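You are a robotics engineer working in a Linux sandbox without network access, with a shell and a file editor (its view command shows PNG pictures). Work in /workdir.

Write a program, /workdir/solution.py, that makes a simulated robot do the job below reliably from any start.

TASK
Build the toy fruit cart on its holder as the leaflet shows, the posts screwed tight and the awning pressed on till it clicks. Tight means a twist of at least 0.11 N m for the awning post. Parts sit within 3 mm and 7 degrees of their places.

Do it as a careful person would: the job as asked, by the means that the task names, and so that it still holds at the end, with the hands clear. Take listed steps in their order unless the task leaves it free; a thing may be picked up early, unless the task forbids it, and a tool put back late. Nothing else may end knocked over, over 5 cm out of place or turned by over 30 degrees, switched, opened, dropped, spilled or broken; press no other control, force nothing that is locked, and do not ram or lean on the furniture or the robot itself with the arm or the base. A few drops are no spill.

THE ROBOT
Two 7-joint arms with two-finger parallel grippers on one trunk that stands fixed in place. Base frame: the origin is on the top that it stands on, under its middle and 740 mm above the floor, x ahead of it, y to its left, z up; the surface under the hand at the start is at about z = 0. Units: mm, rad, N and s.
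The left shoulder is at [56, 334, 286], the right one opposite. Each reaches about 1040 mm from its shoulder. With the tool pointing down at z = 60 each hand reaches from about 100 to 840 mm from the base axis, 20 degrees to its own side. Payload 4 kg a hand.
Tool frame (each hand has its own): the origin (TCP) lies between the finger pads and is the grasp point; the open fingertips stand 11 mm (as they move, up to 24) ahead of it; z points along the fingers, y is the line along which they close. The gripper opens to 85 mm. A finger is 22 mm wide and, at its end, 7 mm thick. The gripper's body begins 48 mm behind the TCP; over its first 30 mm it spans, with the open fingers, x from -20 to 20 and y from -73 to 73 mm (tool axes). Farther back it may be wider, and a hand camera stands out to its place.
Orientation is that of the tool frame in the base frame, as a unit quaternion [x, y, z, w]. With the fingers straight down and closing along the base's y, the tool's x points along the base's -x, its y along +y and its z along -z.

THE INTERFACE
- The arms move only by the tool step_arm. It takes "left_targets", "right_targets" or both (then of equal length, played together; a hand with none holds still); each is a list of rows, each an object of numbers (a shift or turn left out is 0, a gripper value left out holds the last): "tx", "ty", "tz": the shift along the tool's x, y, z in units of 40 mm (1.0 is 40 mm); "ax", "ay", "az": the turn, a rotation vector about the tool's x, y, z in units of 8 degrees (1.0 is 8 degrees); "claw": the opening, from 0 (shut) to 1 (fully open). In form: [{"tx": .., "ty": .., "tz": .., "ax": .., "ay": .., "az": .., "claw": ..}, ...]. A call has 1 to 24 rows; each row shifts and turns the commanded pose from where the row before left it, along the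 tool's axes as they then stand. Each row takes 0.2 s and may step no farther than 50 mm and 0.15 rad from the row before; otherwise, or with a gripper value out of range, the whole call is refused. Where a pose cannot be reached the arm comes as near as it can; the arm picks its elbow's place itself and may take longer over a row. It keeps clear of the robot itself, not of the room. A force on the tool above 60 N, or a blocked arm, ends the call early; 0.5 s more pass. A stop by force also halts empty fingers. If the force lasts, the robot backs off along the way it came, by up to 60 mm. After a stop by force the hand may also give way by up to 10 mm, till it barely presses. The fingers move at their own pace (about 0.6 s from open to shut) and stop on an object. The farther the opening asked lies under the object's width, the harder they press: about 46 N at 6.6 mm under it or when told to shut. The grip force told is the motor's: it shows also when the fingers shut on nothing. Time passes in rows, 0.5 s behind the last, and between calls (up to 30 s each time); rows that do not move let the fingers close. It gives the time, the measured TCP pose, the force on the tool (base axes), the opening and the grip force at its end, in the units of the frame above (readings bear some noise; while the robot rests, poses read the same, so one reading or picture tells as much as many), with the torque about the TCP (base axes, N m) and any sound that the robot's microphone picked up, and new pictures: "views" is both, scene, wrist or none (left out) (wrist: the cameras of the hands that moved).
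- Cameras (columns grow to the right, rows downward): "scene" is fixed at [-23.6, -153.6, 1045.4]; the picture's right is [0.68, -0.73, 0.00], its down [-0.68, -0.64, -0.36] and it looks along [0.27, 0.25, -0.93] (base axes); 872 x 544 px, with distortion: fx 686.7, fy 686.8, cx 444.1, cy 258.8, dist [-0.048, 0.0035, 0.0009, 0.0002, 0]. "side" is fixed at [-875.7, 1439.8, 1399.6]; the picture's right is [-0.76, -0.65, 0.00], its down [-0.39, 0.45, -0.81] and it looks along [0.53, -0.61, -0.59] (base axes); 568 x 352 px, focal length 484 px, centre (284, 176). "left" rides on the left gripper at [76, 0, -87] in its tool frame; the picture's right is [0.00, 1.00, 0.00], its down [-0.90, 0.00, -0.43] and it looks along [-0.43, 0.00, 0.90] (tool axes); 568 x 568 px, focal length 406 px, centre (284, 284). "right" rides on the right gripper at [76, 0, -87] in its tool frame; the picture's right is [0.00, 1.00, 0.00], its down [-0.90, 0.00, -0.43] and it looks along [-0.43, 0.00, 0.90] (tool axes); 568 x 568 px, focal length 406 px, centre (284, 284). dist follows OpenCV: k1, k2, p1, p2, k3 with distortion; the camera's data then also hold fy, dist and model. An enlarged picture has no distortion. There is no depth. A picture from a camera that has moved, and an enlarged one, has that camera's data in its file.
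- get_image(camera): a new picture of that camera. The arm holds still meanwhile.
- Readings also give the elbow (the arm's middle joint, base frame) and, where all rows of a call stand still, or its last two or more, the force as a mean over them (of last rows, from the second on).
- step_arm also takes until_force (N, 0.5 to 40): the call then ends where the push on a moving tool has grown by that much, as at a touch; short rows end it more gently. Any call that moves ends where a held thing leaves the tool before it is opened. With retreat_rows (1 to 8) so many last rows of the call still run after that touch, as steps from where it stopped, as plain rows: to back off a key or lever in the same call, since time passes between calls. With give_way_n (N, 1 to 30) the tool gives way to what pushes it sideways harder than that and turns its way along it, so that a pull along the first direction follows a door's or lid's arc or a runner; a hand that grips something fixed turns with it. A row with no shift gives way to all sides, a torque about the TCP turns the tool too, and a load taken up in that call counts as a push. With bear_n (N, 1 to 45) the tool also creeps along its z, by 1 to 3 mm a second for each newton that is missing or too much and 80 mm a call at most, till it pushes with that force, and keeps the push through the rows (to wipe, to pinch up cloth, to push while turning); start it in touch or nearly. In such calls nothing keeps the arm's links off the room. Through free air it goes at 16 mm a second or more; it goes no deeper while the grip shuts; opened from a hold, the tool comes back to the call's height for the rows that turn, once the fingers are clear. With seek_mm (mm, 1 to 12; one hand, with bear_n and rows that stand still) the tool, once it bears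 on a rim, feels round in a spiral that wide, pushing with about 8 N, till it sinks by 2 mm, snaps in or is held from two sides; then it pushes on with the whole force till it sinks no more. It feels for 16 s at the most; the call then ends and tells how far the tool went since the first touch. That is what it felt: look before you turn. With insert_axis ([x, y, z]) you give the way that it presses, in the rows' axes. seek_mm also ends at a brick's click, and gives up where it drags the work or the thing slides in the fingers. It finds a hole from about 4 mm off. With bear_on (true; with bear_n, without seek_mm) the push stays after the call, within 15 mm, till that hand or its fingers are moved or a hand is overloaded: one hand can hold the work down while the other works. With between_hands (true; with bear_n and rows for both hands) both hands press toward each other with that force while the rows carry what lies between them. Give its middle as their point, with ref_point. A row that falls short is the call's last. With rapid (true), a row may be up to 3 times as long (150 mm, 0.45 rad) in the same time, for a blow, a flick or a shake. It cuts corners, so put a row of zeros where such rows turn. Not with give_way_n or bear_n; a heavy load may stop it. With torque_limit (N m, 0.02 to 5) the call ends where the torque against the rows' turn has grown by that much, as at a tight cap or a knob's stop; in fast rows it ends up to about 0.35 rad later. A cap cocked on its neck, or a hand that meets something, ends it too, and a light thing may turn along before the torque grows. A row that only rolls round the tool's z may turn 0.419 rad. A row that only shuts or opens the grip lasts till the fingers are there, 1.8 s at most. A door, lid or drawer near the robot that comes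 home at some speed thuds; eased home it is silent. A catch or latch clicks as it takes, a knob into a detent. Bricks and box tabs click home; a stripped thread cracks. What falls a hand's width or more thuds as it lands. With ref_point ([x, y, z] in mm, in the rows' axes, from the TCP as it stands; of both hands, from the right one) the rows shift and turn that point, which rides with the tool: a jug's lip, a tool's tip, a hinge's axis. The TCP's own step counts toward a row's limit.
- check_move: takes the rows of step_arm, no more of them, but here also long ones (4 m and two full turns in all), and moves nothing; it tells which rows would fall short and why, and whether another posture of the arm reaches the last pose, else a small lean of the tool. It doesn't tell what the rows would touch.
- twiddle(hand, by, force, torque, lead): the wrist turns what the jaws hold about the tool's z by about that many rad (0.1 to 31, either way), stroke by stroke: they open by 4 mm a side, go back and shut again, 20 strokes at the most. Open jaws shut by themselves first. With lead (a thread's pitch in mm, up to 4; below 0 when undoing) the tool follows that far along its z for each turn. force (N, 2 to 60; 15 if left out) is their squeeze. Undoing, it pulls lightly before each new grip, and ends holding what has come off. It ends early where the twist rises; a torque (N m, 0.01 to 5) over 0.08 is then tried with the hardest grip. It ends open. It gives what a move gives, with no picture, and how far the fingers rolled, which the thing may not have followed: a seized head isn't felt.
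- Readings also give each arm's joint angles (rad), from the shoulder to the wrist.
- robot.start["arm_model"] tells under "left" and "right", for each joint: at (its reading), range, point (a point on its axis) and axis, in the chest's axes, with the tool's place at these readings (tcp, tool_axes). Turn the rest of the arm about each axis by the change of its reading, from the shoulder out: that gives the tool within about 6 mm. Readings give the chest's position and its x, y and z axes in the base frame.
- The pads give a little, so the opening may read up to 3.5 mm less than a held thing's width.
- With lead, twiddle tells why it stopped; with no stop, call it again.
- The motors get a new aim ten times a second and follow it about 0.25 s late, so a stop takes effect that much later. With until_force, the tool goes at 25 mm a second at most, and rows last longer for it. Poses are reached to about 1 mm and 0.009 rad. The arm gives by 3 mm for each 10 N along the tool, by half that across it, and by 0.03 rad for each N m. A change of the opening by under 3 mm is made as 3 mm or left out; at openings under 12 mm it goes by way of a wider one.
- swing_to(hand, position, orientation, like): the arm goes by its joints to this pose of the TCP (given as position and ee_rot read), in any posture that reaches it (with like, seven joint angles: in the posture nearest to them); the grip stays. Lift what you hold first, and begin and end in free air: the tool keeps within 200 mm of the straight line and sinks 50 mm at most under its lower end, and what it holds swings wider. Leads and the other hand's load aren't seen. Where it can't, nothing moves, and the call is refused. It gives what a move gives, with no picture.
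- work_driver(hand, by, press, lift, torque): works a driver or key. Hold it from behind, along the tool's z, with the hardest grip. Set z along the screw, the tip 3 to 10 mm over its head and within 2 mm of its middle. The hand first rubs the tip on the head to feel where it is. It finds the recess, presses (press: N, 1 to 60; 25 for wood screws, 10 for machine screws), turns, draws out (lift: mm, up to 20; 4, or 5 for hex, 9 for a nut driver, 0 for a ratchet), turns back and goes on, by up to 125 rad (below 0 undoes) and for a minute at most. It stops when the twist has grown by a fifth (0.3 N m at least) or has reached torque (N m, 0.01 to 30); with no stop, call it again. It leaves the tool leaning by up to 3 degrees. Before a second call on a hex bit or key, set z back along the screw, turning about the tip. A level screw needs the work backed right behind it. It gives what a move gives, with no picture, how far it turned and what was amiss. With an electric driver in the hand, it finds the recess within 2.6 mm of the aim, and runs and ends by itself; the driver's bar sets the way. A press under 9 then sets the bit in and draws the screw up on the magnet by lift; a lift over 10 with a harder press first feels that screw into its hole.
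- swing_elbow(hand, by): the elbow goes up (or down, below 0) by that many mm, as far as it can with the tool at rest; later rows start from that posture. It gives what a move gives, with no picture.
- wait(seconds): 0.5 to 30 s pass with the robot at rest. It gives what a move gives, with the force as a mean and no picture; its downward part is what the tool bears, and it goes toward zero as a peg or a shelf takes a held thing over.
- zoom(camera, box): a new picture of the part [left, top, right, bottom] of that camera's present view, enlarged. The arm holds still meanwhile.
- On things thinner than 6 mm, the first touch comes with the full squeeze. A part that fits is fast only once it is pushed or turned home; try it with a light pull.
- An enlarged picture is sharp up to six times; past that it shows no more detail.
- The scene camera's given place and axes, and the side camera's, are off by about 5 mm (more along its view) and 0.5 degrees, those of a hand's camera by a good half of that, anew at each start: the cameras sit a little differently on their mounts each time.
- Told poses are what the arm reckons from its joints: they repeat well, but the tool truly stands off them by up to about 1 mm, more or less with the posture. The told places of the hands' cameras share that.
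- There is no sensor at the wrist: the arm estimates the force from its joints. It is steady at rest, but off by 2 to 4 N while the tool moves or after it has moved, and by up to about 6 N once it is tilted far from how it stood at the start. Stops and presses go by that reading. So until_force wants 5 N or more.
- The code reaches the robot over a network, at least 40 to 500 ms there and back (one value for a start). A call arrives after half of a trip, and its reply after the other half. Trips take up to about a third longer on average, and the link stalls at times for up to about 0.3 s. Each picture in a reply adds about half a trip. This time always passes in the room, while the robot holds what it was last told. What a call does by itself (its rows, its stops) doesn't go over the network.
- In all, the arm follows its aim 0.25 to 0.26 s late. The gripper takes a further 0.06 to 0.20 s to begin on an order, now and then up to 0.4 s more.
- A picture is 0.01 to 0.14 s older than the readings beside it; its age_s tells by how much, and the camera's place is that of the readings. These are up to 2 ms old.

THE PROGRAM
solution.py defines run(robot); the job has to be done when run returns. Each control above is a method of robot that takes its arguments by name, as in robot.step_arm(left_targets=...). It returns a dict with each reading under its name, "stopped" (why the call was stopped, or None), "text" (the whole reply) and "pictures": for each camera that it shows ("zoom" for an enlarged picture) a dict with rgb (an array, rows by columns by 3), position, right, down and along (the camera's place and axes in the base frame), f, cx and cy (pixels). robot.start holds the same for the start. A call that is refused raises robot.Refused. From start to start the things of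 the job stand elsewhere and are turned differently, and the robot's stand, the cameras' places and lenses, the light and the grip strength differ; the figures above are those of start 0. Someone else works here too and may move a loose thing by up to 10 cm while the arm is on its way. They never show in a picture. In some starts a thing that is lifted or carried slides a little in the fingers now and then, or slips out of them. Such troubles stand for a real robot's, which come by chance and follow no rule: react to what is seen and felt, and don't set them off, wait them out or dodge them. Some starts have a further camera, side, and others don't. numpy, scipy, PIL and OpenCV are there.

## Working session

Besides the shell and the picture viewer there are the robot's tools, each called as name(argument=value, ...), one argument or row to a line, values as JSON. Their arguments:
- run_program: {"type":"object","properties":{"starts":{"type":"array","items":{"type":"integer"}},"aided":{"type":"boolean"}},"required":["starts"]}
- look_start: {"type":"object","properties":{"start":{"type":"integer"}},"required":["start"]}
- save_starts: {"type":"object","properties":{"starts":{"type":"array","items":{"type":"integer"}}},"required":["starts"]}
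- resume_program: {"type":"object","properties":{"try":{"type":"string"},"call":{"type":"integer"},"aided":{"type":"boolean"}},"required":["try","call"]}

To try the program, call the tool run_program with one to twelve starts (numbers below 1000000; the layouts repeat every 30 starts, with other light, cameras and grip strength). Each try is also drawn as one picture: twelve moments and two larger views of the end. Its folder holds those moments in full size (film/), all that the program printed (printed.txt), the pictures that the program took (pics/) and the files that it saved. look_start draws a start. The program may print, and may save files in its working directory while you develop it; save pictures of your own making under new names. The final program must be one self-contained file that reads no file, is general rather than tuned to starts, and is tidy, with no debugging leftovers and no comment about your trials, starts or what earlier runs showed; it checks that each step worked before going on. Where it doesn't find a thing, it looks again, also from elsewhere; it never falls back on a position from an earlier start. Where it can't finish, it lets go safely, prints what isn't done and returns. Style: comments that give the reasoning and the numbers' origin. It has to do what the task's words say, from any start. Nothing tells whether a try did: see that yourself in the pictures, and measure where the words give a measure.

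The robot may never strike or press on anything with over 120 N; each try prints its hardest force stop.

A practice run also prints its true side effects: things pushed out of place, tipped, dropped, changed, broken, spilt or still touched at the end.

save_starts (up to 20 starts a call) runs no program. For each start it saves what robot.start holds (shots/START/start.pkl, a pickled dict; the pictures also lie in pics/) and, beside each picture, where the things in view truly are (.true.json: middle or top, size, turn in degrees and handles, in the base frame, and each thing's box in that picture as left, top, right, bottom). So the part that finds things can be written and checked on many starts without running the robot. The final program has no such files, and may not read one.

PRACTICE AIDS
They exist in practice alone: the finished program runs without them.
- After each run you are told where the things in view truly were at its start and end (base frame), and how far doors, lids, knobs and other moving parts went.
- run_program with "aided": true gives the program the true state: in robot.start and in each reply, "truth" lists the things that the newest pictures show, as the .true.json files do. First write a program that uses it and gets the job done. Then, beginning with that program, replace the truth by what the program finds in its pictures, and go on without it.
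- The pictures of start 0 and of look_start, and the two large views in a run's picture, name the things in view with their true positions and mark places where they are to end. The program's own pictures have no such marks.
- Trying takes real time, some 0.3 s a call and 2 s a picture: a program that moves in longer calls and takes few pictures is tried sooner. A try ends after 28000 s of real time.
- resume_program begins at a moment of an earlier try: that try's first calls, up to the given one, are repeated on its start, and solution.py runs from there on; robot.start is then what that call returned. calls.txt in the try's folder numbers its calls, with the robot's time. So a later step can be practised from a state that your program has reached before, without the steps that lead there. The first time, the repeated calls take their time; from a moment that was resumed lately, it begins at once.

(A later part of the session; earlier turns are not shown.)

```bash
cd /workdir && cat src/g_job.py
```

```text
# ---------------------------------------------------------------- the job

# How far off a pose may be, as three shifts and three turns.
ON_TABLE = (10, 10, 0.7, 0.7, 0.7, 6)
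JUST_SEEN = (2, 2, 1, 1.5, 1.5, 2)
AS_GRASPED = (0.35, 0.5, 0.2, 0.7, 0.4, 1)
SLID = (4, 0.5, 4, 0.7, 5, 0.7)         # the pads fix a part along their closing line, but it can slide between them
ON_HOLDER_PINS = (4, 4, 0.7, 0.4, 0.8, 2)
ON_CART = (3, 3, 2, 2, 2, 3)

# Where a part that met a rim is tried next, in mm from its aim, along and across the cart.
PECKS = [(0, 0), (0, 0.6), (0, -0.6), (0.7, 0), (-0.7, 0), (0.6, 1.1), (-0.6, -1.1), (-0.6, 1.1), (0.6, -1.1)]

PATIENCE = 4     # so many troubles end the job
ROUNDS = 150


def over(x, y, z, yaw):
    return shift(x, y, z) @ turn(z=yaw) @ DOWN


class Job:
    def __init__(self, robot):
        self.robot = robot
        self.arms = [Arm(robot, "left"), Arm(robot, "right")]
        self.world = World(self.arms)
        self.planner = Planner(self.world, self.arms)
        self.arm = None         # the arm at work; the other one is parked
        self.cart = None        # the cart's frame, as the hand at work last saw it
        self.unsure = False     # something went wrong since the cart was last inspected
        self.inspected = None   # the steps that were still to do then

    # -- getting about

    @staticmethod
    def ready_pose(arm):
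        """High over the arm's half of the table; the leaflet is 265 mm tall."""
        return over(320, arm.side * 190, 380, arm.side * 90)

    def park(self):
        """Folds the arm up over its own base, out of the other's way."""
        self.travel(over(320, self.arm.side * 190, 380, self.arm.side * 135))
        self.arm.swing(self.arm.from_polar((-self.arm.side * 12, 170, 660, 0, -60, 180)))
        self.arm = None

    def use(self, arm):
        if arm is not self.arm:
            if self.arm:
                self.park()
            arm.swing(self.ready_pose(arm))
            self.arm = arm

    def checked(self, reply):
        """Raises Trouble if the load is gone or the move was cut short."""
        self.check_load(reply)
        if reply["stopped"]:
            raise Trouble(f"a move was stopped: {reply['stopped']}")
        return reply

    def check_load(self, reply):
        arm, thing = self.arm, self.arm.held
        if thing and (arm.opening < arm.held_width - 3.5 or "left the tool" in (reply["stopped"] or "")):
            arm.held, thing.lost = None, True
            raise Trouble(f"the {thing.name} slipped out of the fingers")

    def travel(self, goal, opening=None, look=False):
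        arm = self.arm
        widest = arm.opening if opening is None else max(opening, arm.opening)
        way = self.planner.route(arm, goal, widest)
        if not way:
            raise Trouble("there is no clear way for the hand")
        reply = self.checked(arm.play(way, opening, look))
        if distance(arm.pose, goal)[0] > 8:
            raise Trouble("the arm fell short of its goal")
        return arm.view(reply) if look else None

    def can_look_from(self, pose):
        arm = self.arm
        return self.planner.room(arm, pose, 85, self.world.obstacles(arm), (0,)) > 11 and self.planner.route(arm, pose, 85)

    def viewpoint(self, spot, z, roll):
        """A pose in reach and clear of things from which the camera looks at about this spot, or None."""
        arm = self.arm
        for inward, lean in product((0, 0.15, 0.3, 0.45), (0, 15)):
            x, y = spot[:2] + inward * (self.ready_pose(arm)[:2, 3] - spot[:2])
            polar = arm.polar(over(x, y, z, 0))
            polar[5] = roll
            # The camera stands 76 mm out and looks 25 degrees inward.
            polar = arm.polar(arm.from_polar(polar) @ shift(0.4 * (z - spot[2]) - 40))
            polar[1], polar[4], polar[5] = np.clip(polar[1], 250, 620), lean * np.sign(400 - polar[1]), roll
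            pose = arm.from_polar(polar)
            if self.can_look_from(pose):
                return pose
        return None

    def look_round(self, spot, z, rolls=(60, 180, 300)):
        """Pictures of a spot from several sides."""
        poses = (self.viewpoint(spot, z, roll) for roll in rolls)
        return [self.travel(pose, 85, look=True) for pose in poses if pose is not None]

    def look_everywhere(self):
        """Yields one spot on the table after another, with pictures of it."""
        for arm in sorted(self.arms, key=lambda arm: arm is not self.arm):
            self.use(arm)
            for x, y in ((300, 60), (450, 150), (450, 400), (200, 450), (120, 150)):
                spot = np.array([x, arm.side * y, 0.0])
                views = self.look_round(spot, 330, (100, 260))
                if views:
                    yield spot, views

    # -- finding things

    def survey(self):
        """Each hand looks ahead, outward, back and inward from above; the scene camera looks once both are parked."""
        views = []
        for arm in sorted(self.arms, key=lambda arm: abs(arm.pose[1, 3])):
            arm.rise(390 - arm.pose[2, 3], 35, opening=85)
            self.use(arm)
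            for x, y, yaw in ((290, 200, 0), (330, 200, 90), (330, 170, 180), (380, 270, 270)):
                views.append(self.travel(over(x, arm.side * y, 380, arm.side * yaw), look=True))
            self.park()
        picture = self.robot.get_image(camera="scene")["pictures"]["scene"]
        views.append(View(picture, camera_of(picture)))
        self.world.find_table(views)
        missing, more = self.world.take_stock(views), self.look_everywhere()
        while missing:
            _, views = next(more, (None, None))
            if views is None:
                raise Trouble("not found: " + ", ".join(missing))
            missing = self.world.take_stock(views)

    def calibrate(self):
        """Looks at the holder from three sides, for the camera's true seat and the holder's handle end."""
        arm, holder = self.arm, self.world.named("holder")[0]
        views = []
        for yaw, z in ((90, 250), (90, 140), (180, 170), (270, 140), (270, 250)):
            pose = over(*holder.pose[:2, 3], z, arm.side * yaw) @ shift(0.3 * (z - 100) - 10)
            views.append(self.travel(pose, 85, look=True))
        arm.correction, pose = calibrate(holder.shape, holder.pose, views, self.world.seen(holder))
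        holder.pose = max(pose, pose @ turn(z=180), key=lambda pose: sum(lettering(view, pose) for view in views))
        self.cart = holder.pose @ ON_HOLDER

    def sight(self, thing, view):
        """Measures a loose thing where it was last known. Tells whether it is there."""
        others, z = self.world.seen(thing), thing.pose[2, 3]
        level = min(standing(thing.name)[2, 3], resting(thing.shape)[2, 3], key=lambda level: abs(level - z))
        if tilt(thing.pose) < 5 and abs(z - level) < 3:
            pose = shift(*thing.pose[:2, 3], level) @ turn(z=heading(thing.pose))
            fit = measure(thing.shape, pose, [view], others, ON_TABLE, (18, 3, 1.5, 1))
        else:
            fit = measure(thing.shape, thing.pose, [view], others, JUST_SEEN, (3, 2, 1))
        if thing.name in NEAR_TWINS:
            twin = measure(thing.shape, fit.pose @ turn(z=NEAR_TWINS[thing.name]), [view], others, JUST_SEEN, (2, 1, 1))
            fit = max(fit, twin, key=lambda fit: fit.score)
        if fit.share > 0.5:
            thing.put(fit.pose)
        return fit.share > 0.5

    def find_near(self, thing, spot):
        """Looks for a thing all round a spot, whichever way up it lies. Tells whether it was found."""
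        views = self.look_round(spot * (1, 1, 0), 230)
        others = self.world.seen(thing)
        fits = tumbled(thing.shape, views, others, spot) if len(views) > 1 else []
        for pose in self.world.look_for(thing.name, views, without=[thing], near=spot) if views else ():
            fits += [measure(thing.shape, pose @ turn(z=yaw), views, others, (3, 3, 2, 3, 3, 5), (4, 2, 1))
                     for yaw in {0, NEAR_TWINS.get(thing.name, 0)}]
        fit = max(fits, key=lambda fit: fit.score, default=None)
        if fit and fit.share > 0.55:
            thing.put(fit.pose)
            thing.failures = []
        return not thing.lost

    def find_again(self, thing):
        """Looks for a thing that was dropped or moved: first near its last place, then all over the table."""
        if self.find_near(thing, thing.middle):
            return
        for spot, views in self.look_everywhere():
            spot = lump_of(thing.shape, colour_rating(thing.shape, views, self.world.seen(thing)), spot)
            if spot is not None and self.world.on_table(spot) and self.find_near(thing, spot):
                return
        raise Trouble(f"the {thing.name} cannot be found")

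    def see_load(self, view):
        """Measures how the part sits in the fingers. Tells whether that worked.

        One picture tells a small thing's distance poorly. So the part is taken to sit about as it was
        grasped, unless the picture shows that it has slid, or swung round between the pads."""
        arm, thing = self.arm, self.arm.held
        others, pads = self.world.seen(thing), arm.pose @ shift(z=tip_reach(arm.held_width) - 6)

        def swung(angle):
            pose = pads @ turn(y=angle) @ inv(pads) @ thing.pose
            return measure(thing.shape, pose, [view], others, SLID, (10, 2, 1, 1), arm.pose)

        firm = measure(thing.shape, thing.pose, [view], others, AS_GRASPED, (3, 2, 1, 1), pads)
        fits = [swung(0)]
        if max(firm.share, fits[0].share) < 0.5:
            fits += [fit for s in BOTH for angle in (12, 25, 40, 55, 70) if (fit := swung(s * angle)).share > 0.65]
        fit = max(fits, key=lambda fit: fit.score)
        if fit.score < 1.2 * firm.score:
            fit = firm
        if fit.share > 0.4:
            arm.grip, thing.pose = inv(arm.pose) @ fit.pose, fit.pose
        return fit.share > 0.4

    def see_cart(self, views, guides):
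        """Measures the cart by these of its parts; all that is on it moves along. Tells whether that worked."""
        members = [thing for thing in self.world.things if thing.name in guides and (thing.on_cart or thing.name == "holder")]
        level = shift(*self.cart[:2, 3]) @ turn(z=heading(self.cart)) @ ON_HOLDER
        fit = measure(guide_shape(guides), level, views, self.world.seen(*members), ON_HOLDER_PINS, (8, 2, 1, 1))
        if fit.share > 0.45:
            for thing in self.world.things:
                if thing.on_cart:
                    thing.pose = fit.pose @ inv(self.cart) @ thing.pose
            self.cart = fit.pose
        return fit.share > 0.45

    def place_of(self, thing, step):
        """The step's place, turned as nearly as may be like the thing."""
        return min((self.cart @ step.place @ turn(z=yaw) for yaw in SYMMETRY.get(thing.name, (0, 180))),
                   key=lambda place: distance(place, thing.pose)[1])

    def in_place(self, thing, step, above=0.0):
        """Is the thing in the step's place, or up to so much above it? The task allows 3 mm and 7 degrees."""
        off = untwist(inv(self.place_of(thing, step)) @ thing.pose)
        off[2] = max(off[2] - above, 0)     # it cannot be lower than its seat, though it may seem so
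        off[5] *= thing.name != "post"
        return norm(off[:3]) < 2.7 and norm(off[3:]) < 6.5

    def sits_right(self, thing, step, views):
        """Measures a part that should be in the step's place. Tells whether it is."""
        fit = measure(thing.shape, self.place_of(thing, step), views, self.world.seen(thing), ON_CART, (4, 2, 1))
        thing.put(fit.pose)
        return fit.share > 0.4 and self.in_place(thing, step)

    # -- taking and putting down

    def take(self, thing, hold):
        """Looks and grasps. Returns False if the look calls for a new plan."""
        self.use(hold.arm)
        arm, planned = hold.arm, thing.pose
        thing.failures.append(hold)
        pose = lifted(hold.tool(planned), hold.look_height(thing, planned))
        if not self.sight(thing, self.travel(pose, hold.opening, look=True)):
            thing.lost = True
            self.find_again(thing)
            return False
        if thing.name == "post":
            thing.pose = thing.pose @ turn(z=heading(inv(thing.pose) @ planned))
        mm, degrees = distance(planned, thing.pose)
        if mm > 15 or degrees > 12 or self.planner.room_to_take(thing, thing.pose, hold) < 1:
            thing.failures.pop()
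            return False
        tool, top = hold.tool(thing.pose), hold.look_height(thing, thing.pose)
        self.checked(arm.line(lifted(tool, top - 13)))
        arm.line(tool, 4, until_force=10)
        if arm.pose[2, 3] > tool[2, 3] + 2:
            arm.rise(top)
            raise Trouble(f"the fingers met something on their way to the {thing.name}")
        arm.open_to(0)
        if not -3 < arm.opening - hold.grip.width < 1.5:
            width = arm.opening
            arm.open_to(max(hold.opening, width + 6))
            arm.rise(top)
            raise Trouble(f"the fingers closed to {width:.1f} mm on the {thing.name}")
        # The pads have centred it between them and squared it up.
        arm.held, arm.held_width, arm.grip = thing, arm.opening, inv(arm.pose) @ thing.pose
        arm.grip[1, 3] = (inv(tool) @ thing.pose)[1, 3]
        return True

    def lift(self):
        """Slowly and straight up, out of whatever the thing stands in."""
        self.checked(self.arm.rise(18, 4))

    def let_go(self, spare):
        """Opens the fingers, draws them up and returns a picture of what they left."""
        arm, thing = self.arm, self.arm.held
        arm.held, thing.failures = None, []
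        arm.open_to(max(arm.held_width + spare, 13))
        arm.rise(8, 4)
        return arm.view(arm.rise(max(10, thing.top - arm.pose[2, 3] + 50), 15, look=True))

    def free_spots(self, thing, attitude):
        """Poses of a thing on free table, near both to it and to the cart."""
        obstacles = self.world.seen(thing) + self.world.walls + [(CART_ZONE, self.cart)]
        spots = np.array(list(product(np.arange(120, 520, 30), np.arange(-420, 421, 30), [0])))
        for spot in sorted(spots, key=lambda spot: norm(spot - thing.middle) + 0.5 * norm(spot - self.cart[:3, 3])):
            for yaw in range(0, 360, 45):
                place = shift(*spot) @ turn(z=heading(self.cart) + yaw) @ resting(thing.shape, attitude)
                if self.world.on_table(spot, 100) and clearance([(thing.shape, place)], obstacles) > 25:
                    yield place

    def spot_for(self, thing, arm, grip, opening, attitude, step=None):
        """A free spot on which the thing can be set down as it sits in the tool, and then be got on with."""
        def promising(place):
            if tilt(place) < 1:
                return step is None or self.direct_hold(thing, place, step, arm)[0] < 30
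            return self.planner.best_hold(thing, place, arm, lambda _, grip: tilt(grip @ DOWN) < SLANT)[0] < 80

        if tilt(attitude @ inv(grip) @ DOWN) > SLANT:
            return None
        obstacles = self.world.obstacles(arm, thing)
        for _, place in zip(range(300), self.free_spots(thing, attitude)):
            if self.planner.room(arm, place @ inv(grip), opening, obstacles, (0, 30, 70)) > 8 and promising(place):
                return place
        return None

    def direct_hold(self, thing, pose, step, busy):
        """The best hold that serves both to take the thing and to fit it, with its cost."""
        return self.planner.best_hold(thing, pose, busy, lambda hold, grip: hold.grip.steady and not hold.pitch
                                      and self.planner.goal_for(thing, hold, grip, step, self.cart) is not None)

    def lower(self, goal, force=6):
        """Lowers the load till it bears on something. Returns how far it then is above its goal."""
        arm = self.arm
        self.check_load(arm.line(lifted(goal, -2.5) @ inv(arm.grip), 2, until_force=force))
        return arm.held.pose[2, 3] - goal[2, 3]

    def set_down(self, place):
        arm, thing = self.arm, self.arm.held
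        self.see_load(self.travel(lifted(place, 20) @ inv(arm.grip), look=True))
        self.checked(arm.line(lifted(place, 6) @ inv(arm.grip)))
        if self.lower(place) > 2:
            self.lower(place, 9)
        thing.lost = not self.sight(thing, self.let_go(10))

    def move_aside(self, thing, step=None):
        """Moves a thing to a free spot: out of the cart's way, or to where it can be held for its step.

        What has fallen over is set upright. Where the hand has no room for that, it is first laid elsewhere."""
        places = {}

        def suits(hold, grip):
            spots = (self.spot_for(thing, hold.arm, grip, hold.opening, attitude, step) for attitude in attitudes)
            places[hold] = next((place for place in spots if place is not None), None)
            return places[hold] is not None

        for attitudes in ([turn()], LYING.get(thing.name, [])):
            _, hold = self.planner.best_hold(thing, thing.pose, self.arm, suits)
            if hold:
                if self.take(thing, hold):
                    self.lift()
                    self.set_down(places[hold])
                return
        thing.lost = True       # a second look may show it otherwise
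        raise Trouble(f"there is no way to take the {thing.name}")

    # -- fitting

    def aim(self, step, hold):
        """Brings the part to just over its place, by a picture of both it and the cart. Returns its goal."""
        arm, thing = self.arm, self.arm.held
        spin = self.planner.goal_for(thing, hold, arm.grip, step, self.cart)
        if spin is None:
            raise Trouble(f"the {thing.name} cannot be fitted as it is held")
        above = lifted(self.cart @ step.place @ spin, step.entry + 20)
        obstacles = self.world.obstacles(arm)
        sides = [shift(*self.cart[:3, 1] * s * step.aside) @ lifted(above, rise) @ inv(arm.grip)
                 for rise in (0, 25, 50) for s in BOTH]
        sides.sort(key=lambda pose: (-arm.reaches(pose) * clearance(arm.parts(pose), obstacles, 10), distance(pose, arm.pose)[0]))
        for beside in sides[:2]:
            view = self.travel(beside, look=True)
            if self.see_load(view) and self.see_cart([view], step.guides):
                break
        else:
            raise Trouble(f"the {thing.name} or its place does not show as it should")
        goal = self.cart @ step.place @ spin
        self.checked(arm.line(lifted(goal, step.entry + 20) @ inv(arm.grip), 12))
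        self.see_load(arm.view(self.checked(arm.line(lifted(goal, step.entry + 7) @ inv(arm.grip), 6, look=True))))
        self.checked(arm.line(lifted(goal, step.entry + 3) @ inv(arm.grip), 3))
        return goal

    def wriggle(self, goal, height):
        """Circles while the load sinks onto a rim at this height above its goal, so that it slips over."""
        arm = self.arm
        self.checked(arm.line(lifted(goal, height + 1) @ inv(arm.grip), 3))
        spiral = [shift(*carry(turn(z=40 * k), (min(0.4 + k / 18, 1.6), 0, height - 1 - k / 14))) for k in range(36)]
        self.checked(arm.play([step @ goal @ inv(arm.grip) for step in spiral + [shift(z=height - 4)]]))

    def went_along(self, goal, slack):
        """Has the load come down to this pose? One that catches at an end swings in the fingers before it is felt."""
        self.see_load(self.arm.view())
        off = untwist(inv(goal) @ self.arm.held.pose)
        return off[2] < slack + 1.5 and norm(off[3:5]) < 4

    def insert(self, step, goal, pecks):
        """Lowers the part into its place. Where it meets the rim, it is raised and tried a little to one side."""
        arm, slack = self.arm, step.entry - 3 if step.name in FASTENED else 2.5
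        short = step.entry - 9 if step.name == "handle" else 0      # the handle goes over the stud first
        for count, peck in zip(range(5), pecks):
            aim = shift(*self.cart[:3, :2] @ peck) @ goal
            if count or any(peck):
                self.checked(arm.line(lifted(aim, step.entry + 3) @ inv(arm.grip), 2))
            # The force reading is noisy, so that one stop alone proves nothing.
            if any(self.lower(lifted(aim, short)) < slack for _ in range(2)):
                break
        else:
            return False
        if short and self.went_along(lifted(aim, short - 2.5), slack):
            # Its eye has 0.5 mm of play on the square boss, and a miss would tip the cart before it is felt.
            self.wriggle(aim, 16.5)
            if not any(self.lower(aim, force) < slack for force in (6, 9)):
                return False
        return self.went_along(goal, slack)

    def screw(self, goal):
        """Turns the post down its stud until the twist has twice risen well past the task's 0.11 N m."""
        arm, thing = self.arm, self.arm.held
        (x, y), yaw = thing.pose[:2, 3], heading(arm.pose @ DOWN)
        arm.held, stops = None, 0
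        arm.open_to(arm.held_width + 8)
        for _ in range(9):
            arm.play(arm.arc(arm.aim, over(x, y, arm.pose[2, 3], yaw)))     # the strokes drift off the axis
            if stops == 2:
                break
            reply = arm.order(self.robot.twiddle, by=9, force=15, lead=1.25, torque=0.2)
            tight = "torque asked for" in (reply["stopped"] or "")
            stops = 0 if not tight else stops + 1 if reply["fingers rolled"] < 1 else 1
        arm.held, arm.grip = thing, inv(arm.pose) @ goal
        return stops == 2

    def press(self):
        """Bears down on the awning, harder and harder, until its catch is heard. Tells whether it was."""
        arm = self.arm

        def bear(force):
            reply = arm.play([arm.aim] * 6, bear_n=force)
            arm.aim = arm.pose
            return any(sound in (reply.get("heard") or "") for sound in ("snap", "click"))

        clicked = any(bear(force) for force in (15, 22, 30, 38, 45, 45))
        bear(7)     # eases off, to just above the force reading's error
        return clicked

    def bring(self, step, hold):
        """Carries the part from where it was grasped into its place. Returns that place."""
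        arm, pecks = self.arm, cycle(PECKS)
        self.lift()
        for _ in range(4):
            goal = self.aim(step, hold)
            if self.insert(step, goal, pecks):
                return goal
            short = bottom(arm.held.shape, lifted(goal, step.entry + 8)) - bottom(arm.held.shape, arm.held.pose)
            self.checked(arm.rise(max(short, 5), 3))
        raise Trouble(f"the {step.name} does not go in")

    def fit(self, number):
        """Does one of the leaflet's steps, or something towards it."""
        step = STEPS[number]
        loose = [thing for thing in self.world.named(step.name) if not thing.on_cart]
        started = [thing for thing in loose if step.name in FASTENED and self.in_place(thing, step, step.entry - 5)]
        (_, hold), thing = min([(self.direct_hold(thing, thing.pose, step, self.arm), thing)
                                for thing in started or [thing for thing in loose if self.in_the_way(thing)] or loose],
                               key=lambda option: option[0][0])
        if hold is None:
            return self.move_aside(thing, step)
        if not self.take(thing, hold):
            return
        goal = self.place_of(thing, step) if started else self.bring(step, hold)
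        fast = self.screw(goal) if step.name == "post" else self.press() if step.name == "awning" else True
        seated = self.sits_right(thing, step, [self.let_go(RELEASE)])
        # A second look decides about a part that does not show well from here.
        if not (fast and (seated or self.sits_right(thing, step, self.look_at_cart()))):
            thing.lost = True
            raise Trouble(f"the {thing.name} is not home")
        thing.step = number

    # -- the whole

    def in_the_way(self, thing):
        """Is it a loose part that lies where the cart is to stand?"""
        return (thing.name in GRIPS and not thing.on_cart
                and clearance([(thing.shape, thing.pose)], [(CART_ZONE, self.cart)]) < 4)

    def steps_to_do(self):
        return sorted(set(range(len(STEPS))) - {thing.step for thing in self.world.things})

    def look_at_cart(self):
        """Measures the cart in pictures from both its sides, and returns them."""
        fitted = [thing for thing in self.world.things if thing.on_cart]
        top = max([thing.top for thing in fitted] + [60])
        poses = (self.cart @ turn(z=90 * s) @ shift(-0.45 * top - 35, 0, top + 60) @ DOWN for s in BOTH)
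        views = [self.travel(pose, 85, look=True) for pose in poses if self.can_look_from(pose)]
        self.see_cart(views, tuple(sorted({thing.name for thing in fitted} & {"chassis", "deck"})) or ("holder",))
        return views

    def inspect(self):
        """Checks the parts that only lie on the cart and are not yet shut in. What has shifted counts as loose again."""
        fitted = [thing for thing in self.world.things if thing.on_cart]
        shut = max([thing.step + (thing.name in FASTENED) for thing in fitted if thing.name in LIDS + FASTENED] + [0])
        free = [thing for thing in fitted if thing.step >= shut]
        views = self.look_at_cart() if free else []
        for thing in free:
            if views and not self.sits_right(thing, STEPS[thing.step], views):
                thing.step, thing.lost = None, True
        self.find_lost()

    def find_lost(self):
        for thing in self.world.things:
            if thing.lost:
                self.find_again(thing)
                for number in self.steps_to_do():
                    if STEPS[number].name == thing.name not in FASTENED and self.in_place(thing, STEPS[number]):
                        thing.step = number

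    def put_down(self):
        """Frees the hand."""
        arm, thing = self.arm, self.arm.held
        if thing:
            for attitude in [turn()] + LYING.get(thing.name, []):
                place = self.spot_for(thing, arm, arm.grip, arm.opening + 10, attitude)
                if place is not None:
                    return self.set_down(place)
            raise Trouble(f"there is no room to put the {thing.name} down")

    def advance(self):
        """Does the next thing that needs doing. Tells whether the cart is complete."""
        self.put_down()
        self.find_lost()
        to_do = self.steps_to_do()
        if self.unsure or not to_do or STEPS[to_do[0]].name in LIDS and to_do != self.inspected:
            self.inspect()
            self.unsure, self.inspected, to_do = False, to_do, self.steps_to_do()
        if to_do:
            thing = next(filter(self.in_the_way, self.world.things), None)
            if thing and (thing.name != STEPS[to_do[0]].name or to_do[0] == 0):
                self.move_aside(thing)
            else:
                self.fit(to_do[0])
        return not to_do

    def work(self):
        troubles = 0
        for _ in range(ROUNDS):
            try:
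                if self.advance():
                    return
            except (Trouble, self.robot.Refused) as trouble:
                print("Trouble:", trouble)
                troubles, self.unsure = troubles + 1, True
                if troubles == PATIENCE:
                    break
        raise Trouble("too much went wrong")

    def build(self):
        self.survey()
        for arm in reversed(self.arms):
            self.use(arm)
            self.calibrate()
        self.work()

    def stand_back(self):
        """Puts down what the hand holds, if need be right where it is, and takes the hand away."""
        arm = self.arm

        def give_up_load():
            if arm.held:
                arm.line(lifted(arm.pose, 25 - arm.pose[2, 3]), 5, until_force=6)
                self.let_go(10)

        for action in (self.put_down, give_up_load, self.park) if arm else ():
            try:
                action()
            except (Trouble, self.robot.Refused) as trouble:
                print("Trouble:", trouble)


def run(robot):
    job = Job(robot)
    try:
        job.build()
        print("The cart is built.")
    except (Trouble, robot.Refused) as trouble:
        print(f"Stopped, as {trouble}. Not fitted:", ", ".join(STEPS[number].name for number in job.steps_to_do()))
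    job.stand_back()
```

```bash
cd /workdir && cat src/a_base.py src/b_models.py
```

```text
import math
from functools import cached_property, lru_cache
from itertools import cycle, product
from typing import NamedTuple

import cv2
import numpy as np
from numpy.linalg import inv, norm
from scipy.spatial import ConvexHull, cKDTree
from scipy.spatial.transform import Rotation


# ---------------------------------------------------------------- poses
# A pose is a 4 x 4 matrix. Lengths are in mm, angles in degrees unless a name says otherwise.

def shift(x=0.0, y=0.0, z=0.0):
    pose = np.eye(4)
    pose[:3, 3] = x, y, z
    return pose


def turn(x=0.0, y=0.0, z=0.0):
    """The rotation with this rotation vector."""
    pose = np.eye(4)
    pose[:3, :3] = cv2.Rodrigues(np.radians([x, y, z]))[0]
    return pose


def twist(six):
    return shift(*six[:3]) @ turn(*six[3:])


def untwist(pose):
    return np.r_[pose[:3, 3], Rotation.from_matrix(pose[:3, :3]).as_rotvec(degrees=True)]


def lifted(pose, by):
    return shift(z=by) @ pose


def distance(a, b):
    """How far apart two poses are, in mm and in degrees."""
    return norm(a[:3, 3] - b[:3, 3]), norm(untwist(inv(a) @ b)[3:])


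def carry(pose, points):
    return np.asarray(points, float) @ pose[:3, :3].T + pose[:3, 3]


def unit(vectors):
    return vectors / np.maximum(norm(vectors, axis=-1, keepdims=True), 1e-9)


def heading(pose):
    return math.degrees(math.atan2(pose[1, 0], pose[0, 0]))


def angle_between(a, b):
    return math.degrees(math.acos(np.clip(np.dot(unit(np.asarray(a)), unit(np.asarray(b))), -1, 1)))


def tilt(pose):
    return angle_between(pose[:3, 2], (0, 0, 1))


DOWN = turn(y=180)      # the tool's fingers straight down, closing along the base's y


# ---------------------------------------------------------------- solids

class Solid:
    """A convex solid of one paint, less some convex holes."""

    def __init__(self, points, paint=None, holes=()):
        self.hull = ConvexHull(points)
        self.corners = self.hull.points[self.hull.vertices]
        self.planes = np.unique(self.hull.equations.round(5), axis=0)
        self.middle = (self.corners.min(0) + self.corners.max(0)) / 2
        self.radius = norm(self.corners - self.middle, axis=1).max()
        self.paint = paint
        self.holes = [Solid(hole) for hole in holes]

    def edges(self, spacing):
        """Points along the edges, each as a row: place, direction, and the normals of its two faces."""
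        hull, rows = self.hull, []
        normals = hull.equations[:, :3]
        for face, (corners, neighbours) in enumerate(zip(hull.simplices, hull.neighbors)):
            for k, other in enumerate(neighbours):
                if other > face and normals[face] @ normals[other] < 0.9999:
                    a, b = hull.points[np.delete(corners, k)]
                    count = max(1, round(norm(b - a) / spacing))
                    rest = np.r_[unit(b - a), normals[face], normals[other]]
                    rows += [np.r_[a + (b - a) * (i + 0.5) / count, rest] for i in range(count)]
        return rows + [row for hole in self.holes for row in hole.edges(spacing)]

    def span(self, eye, rays, swell=0.0):
        """How far along each ray it enters and leaves the solid, and the faces there."""
        normals = self.planes[:, :3]
        slope = rays @ normals.T
        slope[np.abs(slope) < 1e-9] = 1e-9
        far = (swell - normals @ eye - self.planes[:, 3]) / slope
        entering, leaving = np.where(slope < 0, far, -np.inf), np.where(slope > 0, far, np.inf)
        return entering.max(1), leaving.min(1), normals[entering.argmax(1)], normals[leaving.argmin(1)]

    def gap(self, points):
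        """A lower bound of each point's distance from the solid; below 0 inside."""
        return (points @ self.planes[:, :3].T + self.planes[:, 3]).max(1)


class Shape:
    """A rigid thing made of solids."""

    def __init__(self, *solids, spacing=6):
        self.solids, self.spacing = solids, spacing
        self.corners = np.vstack([solid.corners for solid in solids])
        self.middle = (self.corners.min(0) + self.corners.max(0)) / 2
        self.radius = norm(self.corners - self.middle, axis=1).max()

    @cached_property
    def edges(self):
        return np.array([row for solid in self.solids for row in solid.edges(self.spacing)])

    @cached_property
    def skin(self):
        """Corners and edge points, thinned out, for telling distances."""
        points = np.vstack([self.corners, self.edges[:, :3]])
        return points[np.unique((points / max(3, self.spacing)).round(), axis=0, return_index=True)[1]]

    def cast(self, eye, rays, swell=0.0):
        """What unit rays from the eye meet first: distance (inf for nothing), normal and paint."""
        far = np.full(len(rays), np.inf)
        normal, paint = np.zeros((len(rays), 3)), np.full(len(rays), "", "U8")
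        for solid in self.solids:
            to = solid.middle - eye
            near = np.flatnonzero(to @ to - (rays @ to) ** 2 < (solid.radius + 2 * swell + 0.1) ** 2)
            if not len(near):
                continue
            enter, leave, face, _ = solid.span(eye, rays[near], swell)
            for hole in solid.holes:
                start, end, _, wall = hole.span(eye, rays[near], 0.02 + swell)
                inside = (start <= enter) & (enter < end)
                enter, face = np.where(inside, end, enter), np.where(inside[:, None], -wall, face)
            first = (enter < leave) & (enter > 0) & (enter < far[near])
            hit = near[first]
            far[hit], normal[hit], paint[hit] = enter[first], face[first], solid.paint or ""
        return far, normal, paint

    def gap(self, points, within=40.0):
        """The least distance of any of the points from the shape, up to `within`."""
        least = within
        points = points[norm(points - self.middle, axis=1) < self.radius + within]
        for solid in self.solids:
            near = points[norm(points - solid.middle, axis=1) < solid.radius + least]
            if len(near):
                least = min(least, solid.gap(near).min())
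        return least


def joined(members):
    """One shape made of some (shape, pose)."""
    return Shape(*[Solid(carry(pose, solid.corners), solid.paint, [carry(pose, hole.corners) for hole in solid.holes])
                   for shape, pose in members for solid in shape.solids], spacing=members[0][0].spacing)


def bottom(shape, pose):
    return carry(pose, shape.corners)[:, 2].min()


def clearance(these, those, within=30.0):
    """The least distance between two lists of (shape, pose), up to `within`; below 0 where they overlap."""
    for a, pose_a in these:
        for b, pose_b in those:
            if norm(carry(pose_a, a.middle) - carry(pose_b, b.middle)) < a.radius + b.radius + within:
                within = a.gap(carry(inv(pose_a) @ pose_b, b.skin), within)
                within = b.gap(carry(inv(pose_b) @ pose_a, a.skin), within)
                if within < -5:
                    return within
    return within


def block(x, y, z, corner=0.0):
    """Corner points of a box with rounded upright edges. A single number stands for -it to +it."""
    (x0, x1), (y0, y1), z = [sorted(v) if np.ndim(v) else (-v, v) for v in (x, y, z)]
    arc = np.radians(np.linspace(0, 90, 5 if corner else 1))
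    return np.array([(cx - sx * corner * (1 - math.cos(a)), cy - sy * corner * (1 - math.sin(a)), h)
                     for cx, sx in ((x0, -1), (x1, 1)) for cy, sy in ((y0, -1), (y1, 1))
                     for a in arc for h in z])


def turned(profile, at=(0, 0, 0), sides=24):
    """Corner points of an upright body of revolution with this profile of (radius, height)."""
    around = np.linspace(0, 2 * np.pi, sides, endpoint=False)
    return np.array([(r * math.cos(a), r * math.sin(a), h) for r, h in profile for a in around]) + at


def rod(radius, z0, z1, x=0.0, chamfer=0.0):
    profile = [(radius, z0), (radius, z1 - chamfer), (radius - chamfer, z1)]
    return turned(profile, (x, 0, 0))


def ball(radius, at):
    return turned([(radius * math.cos(a), radius * math.sin(a)) for a in np.radians(np.arange(-80, 81, 20))], at, 18)


def extruded(outline, axis, ends):
    """Corner points of a prism along this axis (0 or 1) with an outline of (other axis, height)."""
    return np.array([(end, a, h) if axis == 0 else (a, end, h) for a, h in outline for end in ends], float)
# ---------------------------------------------------------------- the kit
# Sizes were fitted to close-up pictures of the parts; as the edges are bevelled, heights come out
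# up to a millimetre short. Each part's frame has x along the cart (the handle end is at -x) and
# z up from its underside; a wheel set's is in the middle of its axle.

BOTH = (-1, 1)


def holder_shape():
    return Shape(Solid(block(99.6, 21.6, (0, 4)), "grey"), Solid(block(119.6, 10.6, (0, 4)), "grey"),
                 *[Solid(block((s * 11.2, s * 36.8), 19.8, (4, 15.6)), "grey") for s in BOTH],
                 Solid(rod(3.1, 15.6, 25, -24), "steel"), Solid(rod(2.1, 15.6, 25, 24), "steel"),
                 *[Solid(rod(4.1, 4, 6.6, s * 111.1, 1), "steel") for s in BOTH], spacing=2.5)


def chassis_shape():
    def wall(ends):
        notches = [extruded([(x - wide, 20.5), (x + wide, 20.5), (x + 4.1, low), (x - 4.1, low)], 1, ends)
                   for x in (-50, 50) for wide, low in ((5.9, 17.4), (4.1, 10.5))]
        return Solid(block(84.9, ends, (4.3, 20.5)), "blue", notches)

    return Shape(Solid(block(93.1, 29, (0, 4.3), 4.1), "blue", [rod(4.6, 0, 4.3, -24), rod(3.6, 0, 4.3, 24)]),
                 wall((25.3, 28.8)), wall((-25.3, -28.8)),
                 Solid(rod(8, 4.3, 20.8, 80), "blue"), Solid(block((-84.5, -75.5), 4.5, (4.3, 20.8)), "blue"),
                 *[Solid(rod(3.9, 20.8, 40.6, s * 80, 1), "steel") for s in BOTH], spacing=2.5)


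def wheel_shape():
    def across(profile, paint, sides=24):
        return Solid(carry(turn(x=90), turned(profile, sides=sides)), paint)

    tyre = [(22.9, 31), (24.9, 33), (24.9, 39.1), (22.9, 41.1)]
    return Shape(across([(6.2, -19.3), (6.2, 19.3)], "red"), across([(2.9, -31), (2.9, 31)], "steel"),
                 *[across([(r, s * h) for r, h in tyre], "red", 36) for s in BOTH],
                 *[across([(20.2, s * 41.1), (20.2, s * 41.3)], "spokes", 36) for s in BOTH], spacing=2)


def handle_shape():
    return Shape(Solid(block(10.9, 10.9, (0, 14.8), 4), "yellow", [block(4.9, 4.9, (0, 14.8))]),
                 Solid(block((-51.1, -10.9), 5.45, (0, 11.3)), "yellow"),
                 Solid(block((-77, -51.1), 22, (0, 11.3), 8), "yellow", [block((-70, -58), 15, (0, 11.3))]),
                 spacing=1.5)


def deck_shape():
    pockets = [block((x - 20.8, x + 20.8), 22.8, (4.2, 9)) for x in (-44, 0, 44)]
    return Shape(Solid(block(92.9, 29, (0, 4.2), 4), "white", [rod(4.6, 0, 4.2, s * 80) for s in BOTH]),
                 Solid(block(67.9, 26, (4.2, 9)), "white", pockets), spacing=2.5)


def post_shape():
    return Shape(Solid(rod(10.8, 0, 16.6), "yellow"), Solid(rod(8, 16.6, 98.8), "yellow"),
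                 Solid(rod(3.8, 98.8, 108.8, 0, 0.7), "yellow"), spacing=2)


def punnet_shape(fruit):
    return Shape(Solid(block(19.9, 22, (0, 7), 1), "crate"), Solid(block(20.4, 22.4, (7, 18), 1), "crate"),
                 *[Solid(ball(8.6, (a * 9.25, b * 10, 21.5)), fruit) for a in BOTH for b in BOTH], spacing=1.5)


def awning_shape():
    solids = [Solid(block(92.9, 11.9, (14.3, 20.8)), "red", [rod(4.5, 14.3, 20.8, s * 79.9) for s in BOTH]),
              Solid(block(34.9, 9.9, (20.8, 34.4), 3), "red", [block(15.5, 2.9, (20.8, 34.4))])]
    cuts = np.linspace(-92.9, 92.9, 10)
    for s in BOTH:
        slope = [(s * 11.9, 20.8), (s * 45, 6.8), (s * 45, 3.8), (s * 11.9, 17.8)]
        for k in range(9):
            paint = "white" if k % 2 else "red"
            solids += [Solid(extruded(slope, 0, cuts[k:k + 2]), paint),
                       Solid(block(cuts[k:k + 2], (s * 42.5, s * 45), (0, 5.8)), paint)]
    return Shape(*solids, spacing=2.5)


def sign_shape():
    return Shape(Solid(carry(turn(x=90), block(28.8, (13.9, 41.1), 2.5, 5.2)), "cream"),
                 Solid(block(15, 2.5, (0, 13.9)), "cream"), spacing=1.5)


def wheel_rest_shape():
    cheeks = [Solid(block((x - 5.3, x + 5.3), 11, (4, 30)), "tan") for x in (-48, -22.5, 22.5, 48)]
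    beds = [Solid(block((x - 7.5, x + 7.5), 11, (4, 19.5)), "tan") for x in (-35.2, 35.2)]
    return Shape(Solid(block(65, 27, (0, 4), 3), "tan"), *cheeks, *beds, spacing=3)


def sign_rest_shape():
    return Shape(Solid(block(30, 22, (0, 14), 3), "tan", [block(16, 3.2, (4, 14))]), spacing=2)


def leaflet_shape():
    """The printed board, and behind it the room that its prop takes up."""
    return Shape(Solid(extruded([(-96, 0), (-94, 0), (38, 264), (36, 265)], 0, (-210, 210)), "print"),
                 Solid(extruded([(-92, 0), (97, 0), (38, 260)], 0, (-209, 209))), spacing=8)


def carton_shape():
    return Shape(Solid(block(120, 65, (0, 110)), "card"), spacing=8)


SHAPES = {"holder": holder_shape(), "chassis": chassis_shape(), "wheels": wheel_shape(), "handle": handle_shape(),
          "deck": deck_shape(), "post": post_shape(), "awning": awning_shape(), "sign": sign_shape(),
          "purple": punnet_shape("purple"), "orange": punnet_shape("orange"), "green": punnet_shape("green"),
          "wheel rest": wheel_rest_shape(), "sign rest": sign_rest_shape(),
          "leaflet": leaflet_shape(), "carton": carton_shape()}


# ---------------------------------------------------------------- the gripper

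def tip_reach(opening):
    """How far the fingertips stand ahead of the TCP: they swing on links 57 mm long."""
    return math.sqrt(57 ** 2 - (opening / 2 - 6.5) ** 2) - 33


@lru_cache(maxsize=None)
def finger_shape(opening):
    """Both fingers in the tool frame: pad, the bone behind it, and the linkage."""
    tip, half, solids = tip_reach(opening), opening / 2, []
    for s in BOTH:
        linkage = np.r_[block(16, (s * (half + 1), s * (half + 33)), (tip - 48, tip - 37)),
                        block(20, (s * 6, s * 72), (-88, -62))]
        solids += [Solid(block(11, (s * half, s * (half + 7)), (tip - 38, tip))),
                   Solid(block(8, (s * (half + 7), s * (half + 14)), (tip - 40, tip - 6))), Solid(linkage)]
    return Shape(*solids, spacing=3)


# Palm, wrist, the box on its back, the camera with its bracket, and the wrist's own camera housing.
HAND_BODY = Shape(Solid(np.r_[block(20, 24, (-48, -50)), block(20, 42, (-75, -98))]), Solid(rod(39, -330, -98)),
                  Solid(block((-57, -30), 17, (-122, -83))), Solid(block((63, 101), 15, (-118, -83))),
                  Solid(block((35, 70), 8, (-126, -103))), Solid(block((30, 83), 46, (-175, -133))), spacing=10)

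# The robot's mast: its foot, the bracket on it, and the pole that leans back.
MAST = Shape(Solid(rod(50, 0, 75)), Solid(block((-115, 62), 28, (75, 112))),
             Solid(np.r_[turned([(22, 110)], (-3, 0, 0)), turned([(22, 760)], (-155, 0, 0))]), spacing=10)

# An arm's base with its shoulder; and the upper arm, which stands upright while that arm is parked.
COLUMN = Shape(Solid(rod(48, 0, 190)), Solid(turned([(48, 190), (72, 240), (72, 335), (58, 400)])), spacing=10)
PARKED_ARM = Shape(Solid(rod(70, 380, 760)), spacing=15)
```

```bash
cd /workdir && cat src/d_arm.py src/e_world.py
```

```text
# ---------------------------------------------------------------- an arm

class Trouble(Exception):
    """A step went otherwise than planned. It may be tried again."""


def camera_of(picture):
    camera = shift(*picture["position"])
    camera[:3, :3] = Rotation.from_matrix(np.c_[picture["right"], picture["down"], picture["along"]]).as_matrix()
    return camera


class Arm:
    """One arm with its hand and camera. It is always used elbow up, in the upright plane through its base."""

    def __init__(self, robot, name):
        self.robot, self.name, self.side = robot, name, 1 if name == "left" else -1
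        model = robot.start["arm_model"][name]
        joints = np.array(model["point"])
        self.shoulder = np.r_[joints[0, :2], joints[1, 2]] + robot.start["chest position"]
        self.upper, self.fore = norm(joints[3] - joints[1]), norm(joints[5] - joints[3])
        self.hand = norm(model["tcp"] - joints[5])
        self.limits = np.array(model["range"])
        self.correction = np.eye(4)     # from the camera's told place to its true one
        self.held = None                # the thing in the fingers
        self.grip = None                # its pose in the tool frame
        self.held_width = 0.0
        self.read(robot.start)
        self.aim = self.pose            # where the motors' present orders take the tool, on average

    def read(self, reply):
        self.pose = shift(*reply[self.name + "_position"])
        self.pose[:3, :3] = Rotation.from_quat(reply[self.name + "_ee_rot"]).as_matrix()
        self.opening = float(reply[self.name + "_gripper_width"])
        self.force = np.array(reply[self.name + "_contact_force"])
        if self.held:
            self.held.pose = self.pose @ self.grip
        return reply

    def parts(self, pose, opening=None):
        """(shape, pose) of all that moves with the tool."""
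        fingers = finger_shape(round(float(np.clip(self.opening if opening is None else opening, 0, 85))))
        return [(fingers, pose), (HAND_BODY, pose)] + ([(self.held.shape, pose @ self.grip)] if self.held else [])

    # -- reach

    def posture(self, pose):
        """The joint angles (rad) for a tool pose, or None where one is too near its limit."""
        wrist = pose[:3, 3] - self.hand * pose[:3, 2] - self.shoulder
        bearing = math.atan2(wrist[1], wrist[0])
        cosine = (wrist @ wrist - self.upper ** 2 - self.fore ** 2) / (2 * self.upper * self.fore)
        if not -1 < cosine < math.cos(0.36):        # an arm that is all but straight is clumsy
            return None
        elbow = math.acos(cosine)
        shoulder = (math.atan2(norm(wrist[:2]), wrist[2])
                    - math.atan2(self.fore * math.sin(elbow), self.upper + self.fore * cosine))
        forearm = turn(z=math.degrees(bearing)) @ turn(y=math.degrees(shoulder + elbow))
        swivel, bend, roll = Rotation.from_matrix(forearm[:3, :3].T @ pose[:3, :3]).as_euler("ZYZ")
        angles = np.array([-self.side * bearing, shoulder, 0, elbow, self.side * swivel, bend,
                           self.side * roll % (2 * math.pi) - math.pi])
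        margin = np.array([0.1, 0.1, 0, 0.06, 0.1, 0.08, 0.14])
        inside = np.all((angles > self.limits[:, 0] + margin) & (angles < self.limits[:, 1] - margin))
        return angles if inside and bend > 0.2 and abs(swivel) < 1.5 else None

    def reaches(self, *poses):
        return all(self.posture(pose) is not None for pose in poses)

    def polar(self, pose):
        """The wrist's bearing, radius and height from the shoulder, and the tool's lean (2) and roll.

        Straight lines in these keep the wrist off the base and the last joint off its stop."""
        wrist = pose[:3, 3] - self.hand * pose[:3, 2] - self.shoulder
        bearing = math.degrees(math.atan2(wrist[1], wrist[0]))
        local = turn(z=-bearing) @ pose
        lean = unit(np.cross((0, 0, -1), local[:3, 2])) * angle_between((0, 0, -1), local[:3, 2])
        roll = heading(turn(*-lean) @ local @ inv(DOWN)) % 360
        return np.array([bearing, norm(wrist[:2]), wrist[2], lean[0], lean[1], roll])

    def from_polar(self, polar):
        bearing, radius, height, lean_x, lean_y, roll = polar
        return (shift(*self.shoulder) @ turn(z=bearing) @ shift(radius, 0, height) @ turn(lean_x, lean_y)
                @ turn(z=roll) @ DOWN @ shift(z=self.hand))

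    def raised(self, pose, z):
        """The pose with its TCP at this height, drawn in where the arm is too short for that."""
        polar = self.polar(lifted(pose, z - pose[2, 3]))
        polar[1] = min(polar[1], math.sqrt(max((self.upper + self.fore - 17) ** 2 - polar[2] ** 2, 1)))
        return self.from_polar(polar)

    def arc(self, start, goal):
        """Poses from start to goal, round the arm's base, each a row's length from the last."""
        a, b = self.polar(start), self.polar(goal)
        coarse = [self.from_polar(a + (b - a) * share) for share in np.linspace(0, 1, 9)]
        mm, degrees = 8 * np.max([distance(p, q) for p, q in zip(coarse, coarse[1:])], 0)
        count = math.ceil(max(mm / 36, degrees / 7.5, 1e-3))
        return [self.from_polar(a + (b - a) * (k + 1) / count) for k in range(count)]

    # -- moves

    def play(self, poses, opening=None, look=False, **options):
        """Moves through the poses, a row each."""
        rows = [dict(zip(("tx", "ty", "tz", "ax", "ay", "az"),
                         (untwist(inv(a) @ b) / (40, 40, 40, 8, 8, 8)).tolist()))
                for a, b in zip([self.aim] + poses, poses)]
        if opening is not None:
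            rows[0]["claw"] = float(np.clip(opening / 85, 0, 1))
        if look:
            rows += [{"tx": 0.0}]       # lets the arm come to rest, as the picture is older than the readings
        while True:
            some, rows = rows[:24], rows[24:]
            reply = self.read(self.robot.step_arm(**{self.name + "_targets": some}, **options,
                                                  views="wrist" if look and not rows else "none"))
            if reply["stopped"] or not rows:
                break
        # Rows are relative, so that errors would add up. But the joints stick, which scatters each
        # single reading by 0.3 mm: after a short move only a part of the miss is believed.
        missed = reply["stopped"] or distance(poses[-1], self.pose)[0] > 2.5
        trust = 1.0 if missed else 0.8 if distance(self.aim, poses[-1])[0] > 50 else 0.4
        self.aim = poses[-1] @ twist(trust * untwist(inv(poses[-1]) @ self.pose))
        return reply

    def line(self, goal, step=20.0, **options):
        """Moves straight to the goal, in rows of at most `step` mm."""
        mm, degrees = distance(self.aim, goal)
        count, way = math.ceil(max(mm / step, degrees / 4, 1e-3)), untwist(inv(self.aim) @ goal)
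        return self.play([self.aim @ twist(way * (k + 1) / count) for k in range(count)], **options)

    def rise(self, by, step=20.0, **options):
        return self.line(lifted(self.aim, by), step, **options)

    def open_to(self, opening):
        return self.play([self.aim], opening)

    def order(self, control, **arguments):
        """Uses one of the robot's own moves."""
        reply = self.read(control(hand=self.name, **arguments))
        self.aim = self.pose
        return reply

    def swing(self, goal):
        """Goes by the joints, which also brings the elbow back into the arm's plane."""
        self.order(self.robot.swing_to, position=goal[:3, 3].tolist(), like=self.posture(goal).tolist(),
                   orientation=Rotation.from_matrix(goal[:3, :3]).as_quat().tolist())

    def view(self, reply=None):
        """The hand's picture from this reply, or else a new one."""
        if not reply or self.name not in (reply.get("pictures") or {}):
            reply = self.robot.get_image(camera=self.name)
        picture = reply["pictures"][self.name]
        return View(picture, camera_of(picture) @ self.correction, self.parts(self.pose)[:1])
# ---------------------------------------------------------------- what is where

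# The things to find, in the order of the search: how many there are, and after how many degrees each looks the same.
# Large and plain things come first, as they hide or mimic the others.
INVENTORY = {"awning": (1, 180), "chassis": (1, 180), "wheels": (2, 180), "post": (2, 15), "handle": (1, 360),
             "purple": (1, 180), "orange": (1, 180), "green": (1, 180), "deck": (1, 180), "holder": (1, 180),
             "sign": (1, 180), "carton": (1, 180), "wheel rest": (1, 180), "sign rest": (1, 180)}
SCENERY = ("carton", "sign rest", "wheel rest")

# Turns about the upright after which a thing looks nearly the same, but would not fit.
NEAR_TWINS = {"chassis": 180, "purple": 90, "orange": 90, "green": 90}


def standing(name):
    """The pose of a thing that stands the right way up at the origin; the sign stands in its rest."""
    return lifted(resting(SHAPES[name]), 4 * (name == "sign"))


class Thing:
    def __init__(self, name, pose):
        self.name, self.shape, self.pose = name, SHAPES[name], pose
        self.step = None        # the number of the leaflet's step, once it is fitted
        self.lost = False       # it is not where `pose` says, though probably near
        self.failures = []      # the holds that came to nothing where it now lies

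    @property
    def middle(self):
        return carry(self.pose, self.shape.middle)

    @property
    def top(self):
        return carry(self.pose, self.shape.corners)[:, 2].max()

    @property
    def on_cart(self):
        return self.step is not None

    def put(self, pose):
        """Round things look the same when rolled. Their frames are kept so that one of their grips lies level."""
        if self.name == "wheels" and abs(pose[2, 1]) < 0.9:
            pose = pose @ turn(y=math.degrees(math.atan2(pose[2, 0], pose[2, 2])))
        if self.name == "post" and tilt(pose) > 3:
            pose = pose @ turn(z=math.degrees(math.atan2(pose[2, 1], pose[2, 0])))
        self.pose, self.lost = pose, False


class World:
    def __init__(self, arms):
        self.things, self.walls = [], []
        self.low, self.high = np.array([-100.0, -750.0]), np.array([800.0, 750.0])      # the table's corners
        self.columns = {arm: shift(*arm.shoulder[:2]) for arm in arms}

    def named(self, name):
        return [thing for thing in self.things if thing.name == name]

    def seen(self, *without):
        """(shape, pose) of what may show in a picture."""
        return ([(thing.shape, thing.pose) for thing in self.things if thing not in without and not thing.lost]
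                + [(MAST, np.eye(4))] + [(COLUMN, pose) for pose in self.columns.values()])

    def obstacles(self, arm, *without):
        parked = [(PARKED_ARM, pose) for other, pose in self.columns.items() if other is not arm]
        return self.seen(arm.held, *without) + parked + self.walls

    def on_table(self, points, margin=0.0):
        return np.all((points[..., :2] > self.low + margin) & (points[..., :2] < self.high - margin), axis=-1)

    def find_table(self, views):
        """The table is the largest patch of its brown. Walls may stand right at its far edge and its ends."""
        xs, ys = np.arange(-300, 1100, 10), np.arange(-1000, 1000, 10)
        points = np.stack(np.meshgrid(xs, ys, [0.0], indexing="ij"), -1)[:, :, 0]
        brown = np.max([view.sample(view.grid_shares @ colours_of("wood") * view.free(()), view.project(points) / 3)
                        for view in views], 0)
        brown = cv2.morphologyEx((brown > 0.6).astype(np.uint8), cv2.MORPH_OPEN, np.ones((3, 3)))
        _, labels = cv2.connectedComponents(brown)
        top = labels == np.bincount(labels[brown > 0]).argmax()
        xs, ys = xs[top.sum(1) > 0.2 * top.sum(1).max()], ys[top.sum(0) > 0.2 * top.sum(0).max()]
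        self.fence(np.array([xs[0], ys[0]], float), np.array([xs[-1], ys[-1]], float))
        self.find_leaflet(views, points, brown)

    def fence(self, low, high):
        self.low, self.high = low, high
        (x0, y0), (x1, y1), up = low, high, (0, 1200)
        self.walls = [(Shape(Solid(points), spacing=400), np.eye(4))
                      for points in (block((x1, x1 + 300), (y0, y1), up), block((x0, x1), (y0 - 300, y0), up),
                                     block((x0, x1), (y1, y1 + 300), up))]

    def find_leaflet(self, views, points, brown):
        """The leaflet is as pale as the walls. But it is a notch in the table's brown, which fringes its foot."""
        probes = np.array(list(product(range(-255, 256, 30), range(-141, 0, 30), [0])))
        under = (np.abs(probes[:, 0]) < 210) & (probes[:, 1] > -96)
        spots, options = points[self.on_table(points, 60) & (brown == 0)], []
        for yaw in range(0, 360, 5):
            cells = (spots[:, None] + carry(turn(z=yaw), probes) - points[0, 0]) / 10 + 0.5
            wood = View.sample(brown.astype(np.float32), cells[..., 1::-1])
            worth = wood[:, ~under].mean(1) - 2 * wood[:, under].mean(1)
            options.append((worth.max(), shift(*spots[worth.argmax()]) @ turn(z=yaw)))
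        pose = max(options, key=lambda option: option[0])[1]
        fit = measure(SHAPES["leaflet"], pose, views, (), (20, 20, 0.01, 0.01, 0.01, 3), (35, 12, 8))
        self.things.append(Thing("leaflet", fit.pose))

    def look_for(self, name, views, count=1, without=(), near=None):
        """Poses at which the views show such a thing standing, the best first. What is known already is left out."""
        shape, others = SHAPES[name], self.seen(*without)
        slack = max(10, shape.radius / 6)

        def allowed(points):
            return self.on_table(points) & (near is None or norm(points[..., :2] - near[:2], axis=-1) < 150 + shape.radius)

        found = []
        search = Search(shape, standing(name), views, [view.free(others) for view in views])
        for pose, ratings in search.best(allowed, count + 3, np.arange(0, INVENTORY[name][1], 15), max(5, shape.radius / 9)):
            view = views[np.argmax(ratings / [view.mm_per_pixel(pose[:3, 3]) for view in views])]
            fit = measure(shape, pose, [view], others, (slack, slack, 0.1, 0.02, 0.02, 8), (1.8 * slack, 4, 2))
            found.append((np.sort(ratings)[-2:].mean() + fit.share, fit.pose))
        poses = []
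        for worth, pose in sorted(found, key=lambda entry: -entry[0]):
            if worth > 0.8 and all(norm((pose - other)[:2, 3]) > 20 for other in poses):
                poses.append(pose)
        return poses[:count]

    def take_stock(self, views):
        """Looks for all that is not known yet. Returns the names of the kit's parts that are still missing."""
        for name, (count, _) in INVENTORY.items():
            missing = count - len(self.named(name))
            for pose in self.look_for(name, views, missing) if missing else ():
                self.things.append(Thing(name, pose))
        return [name for name, (count, _) in INVENTORY.items() if name not in SCENERY and len(self.named(name)) < count]
```

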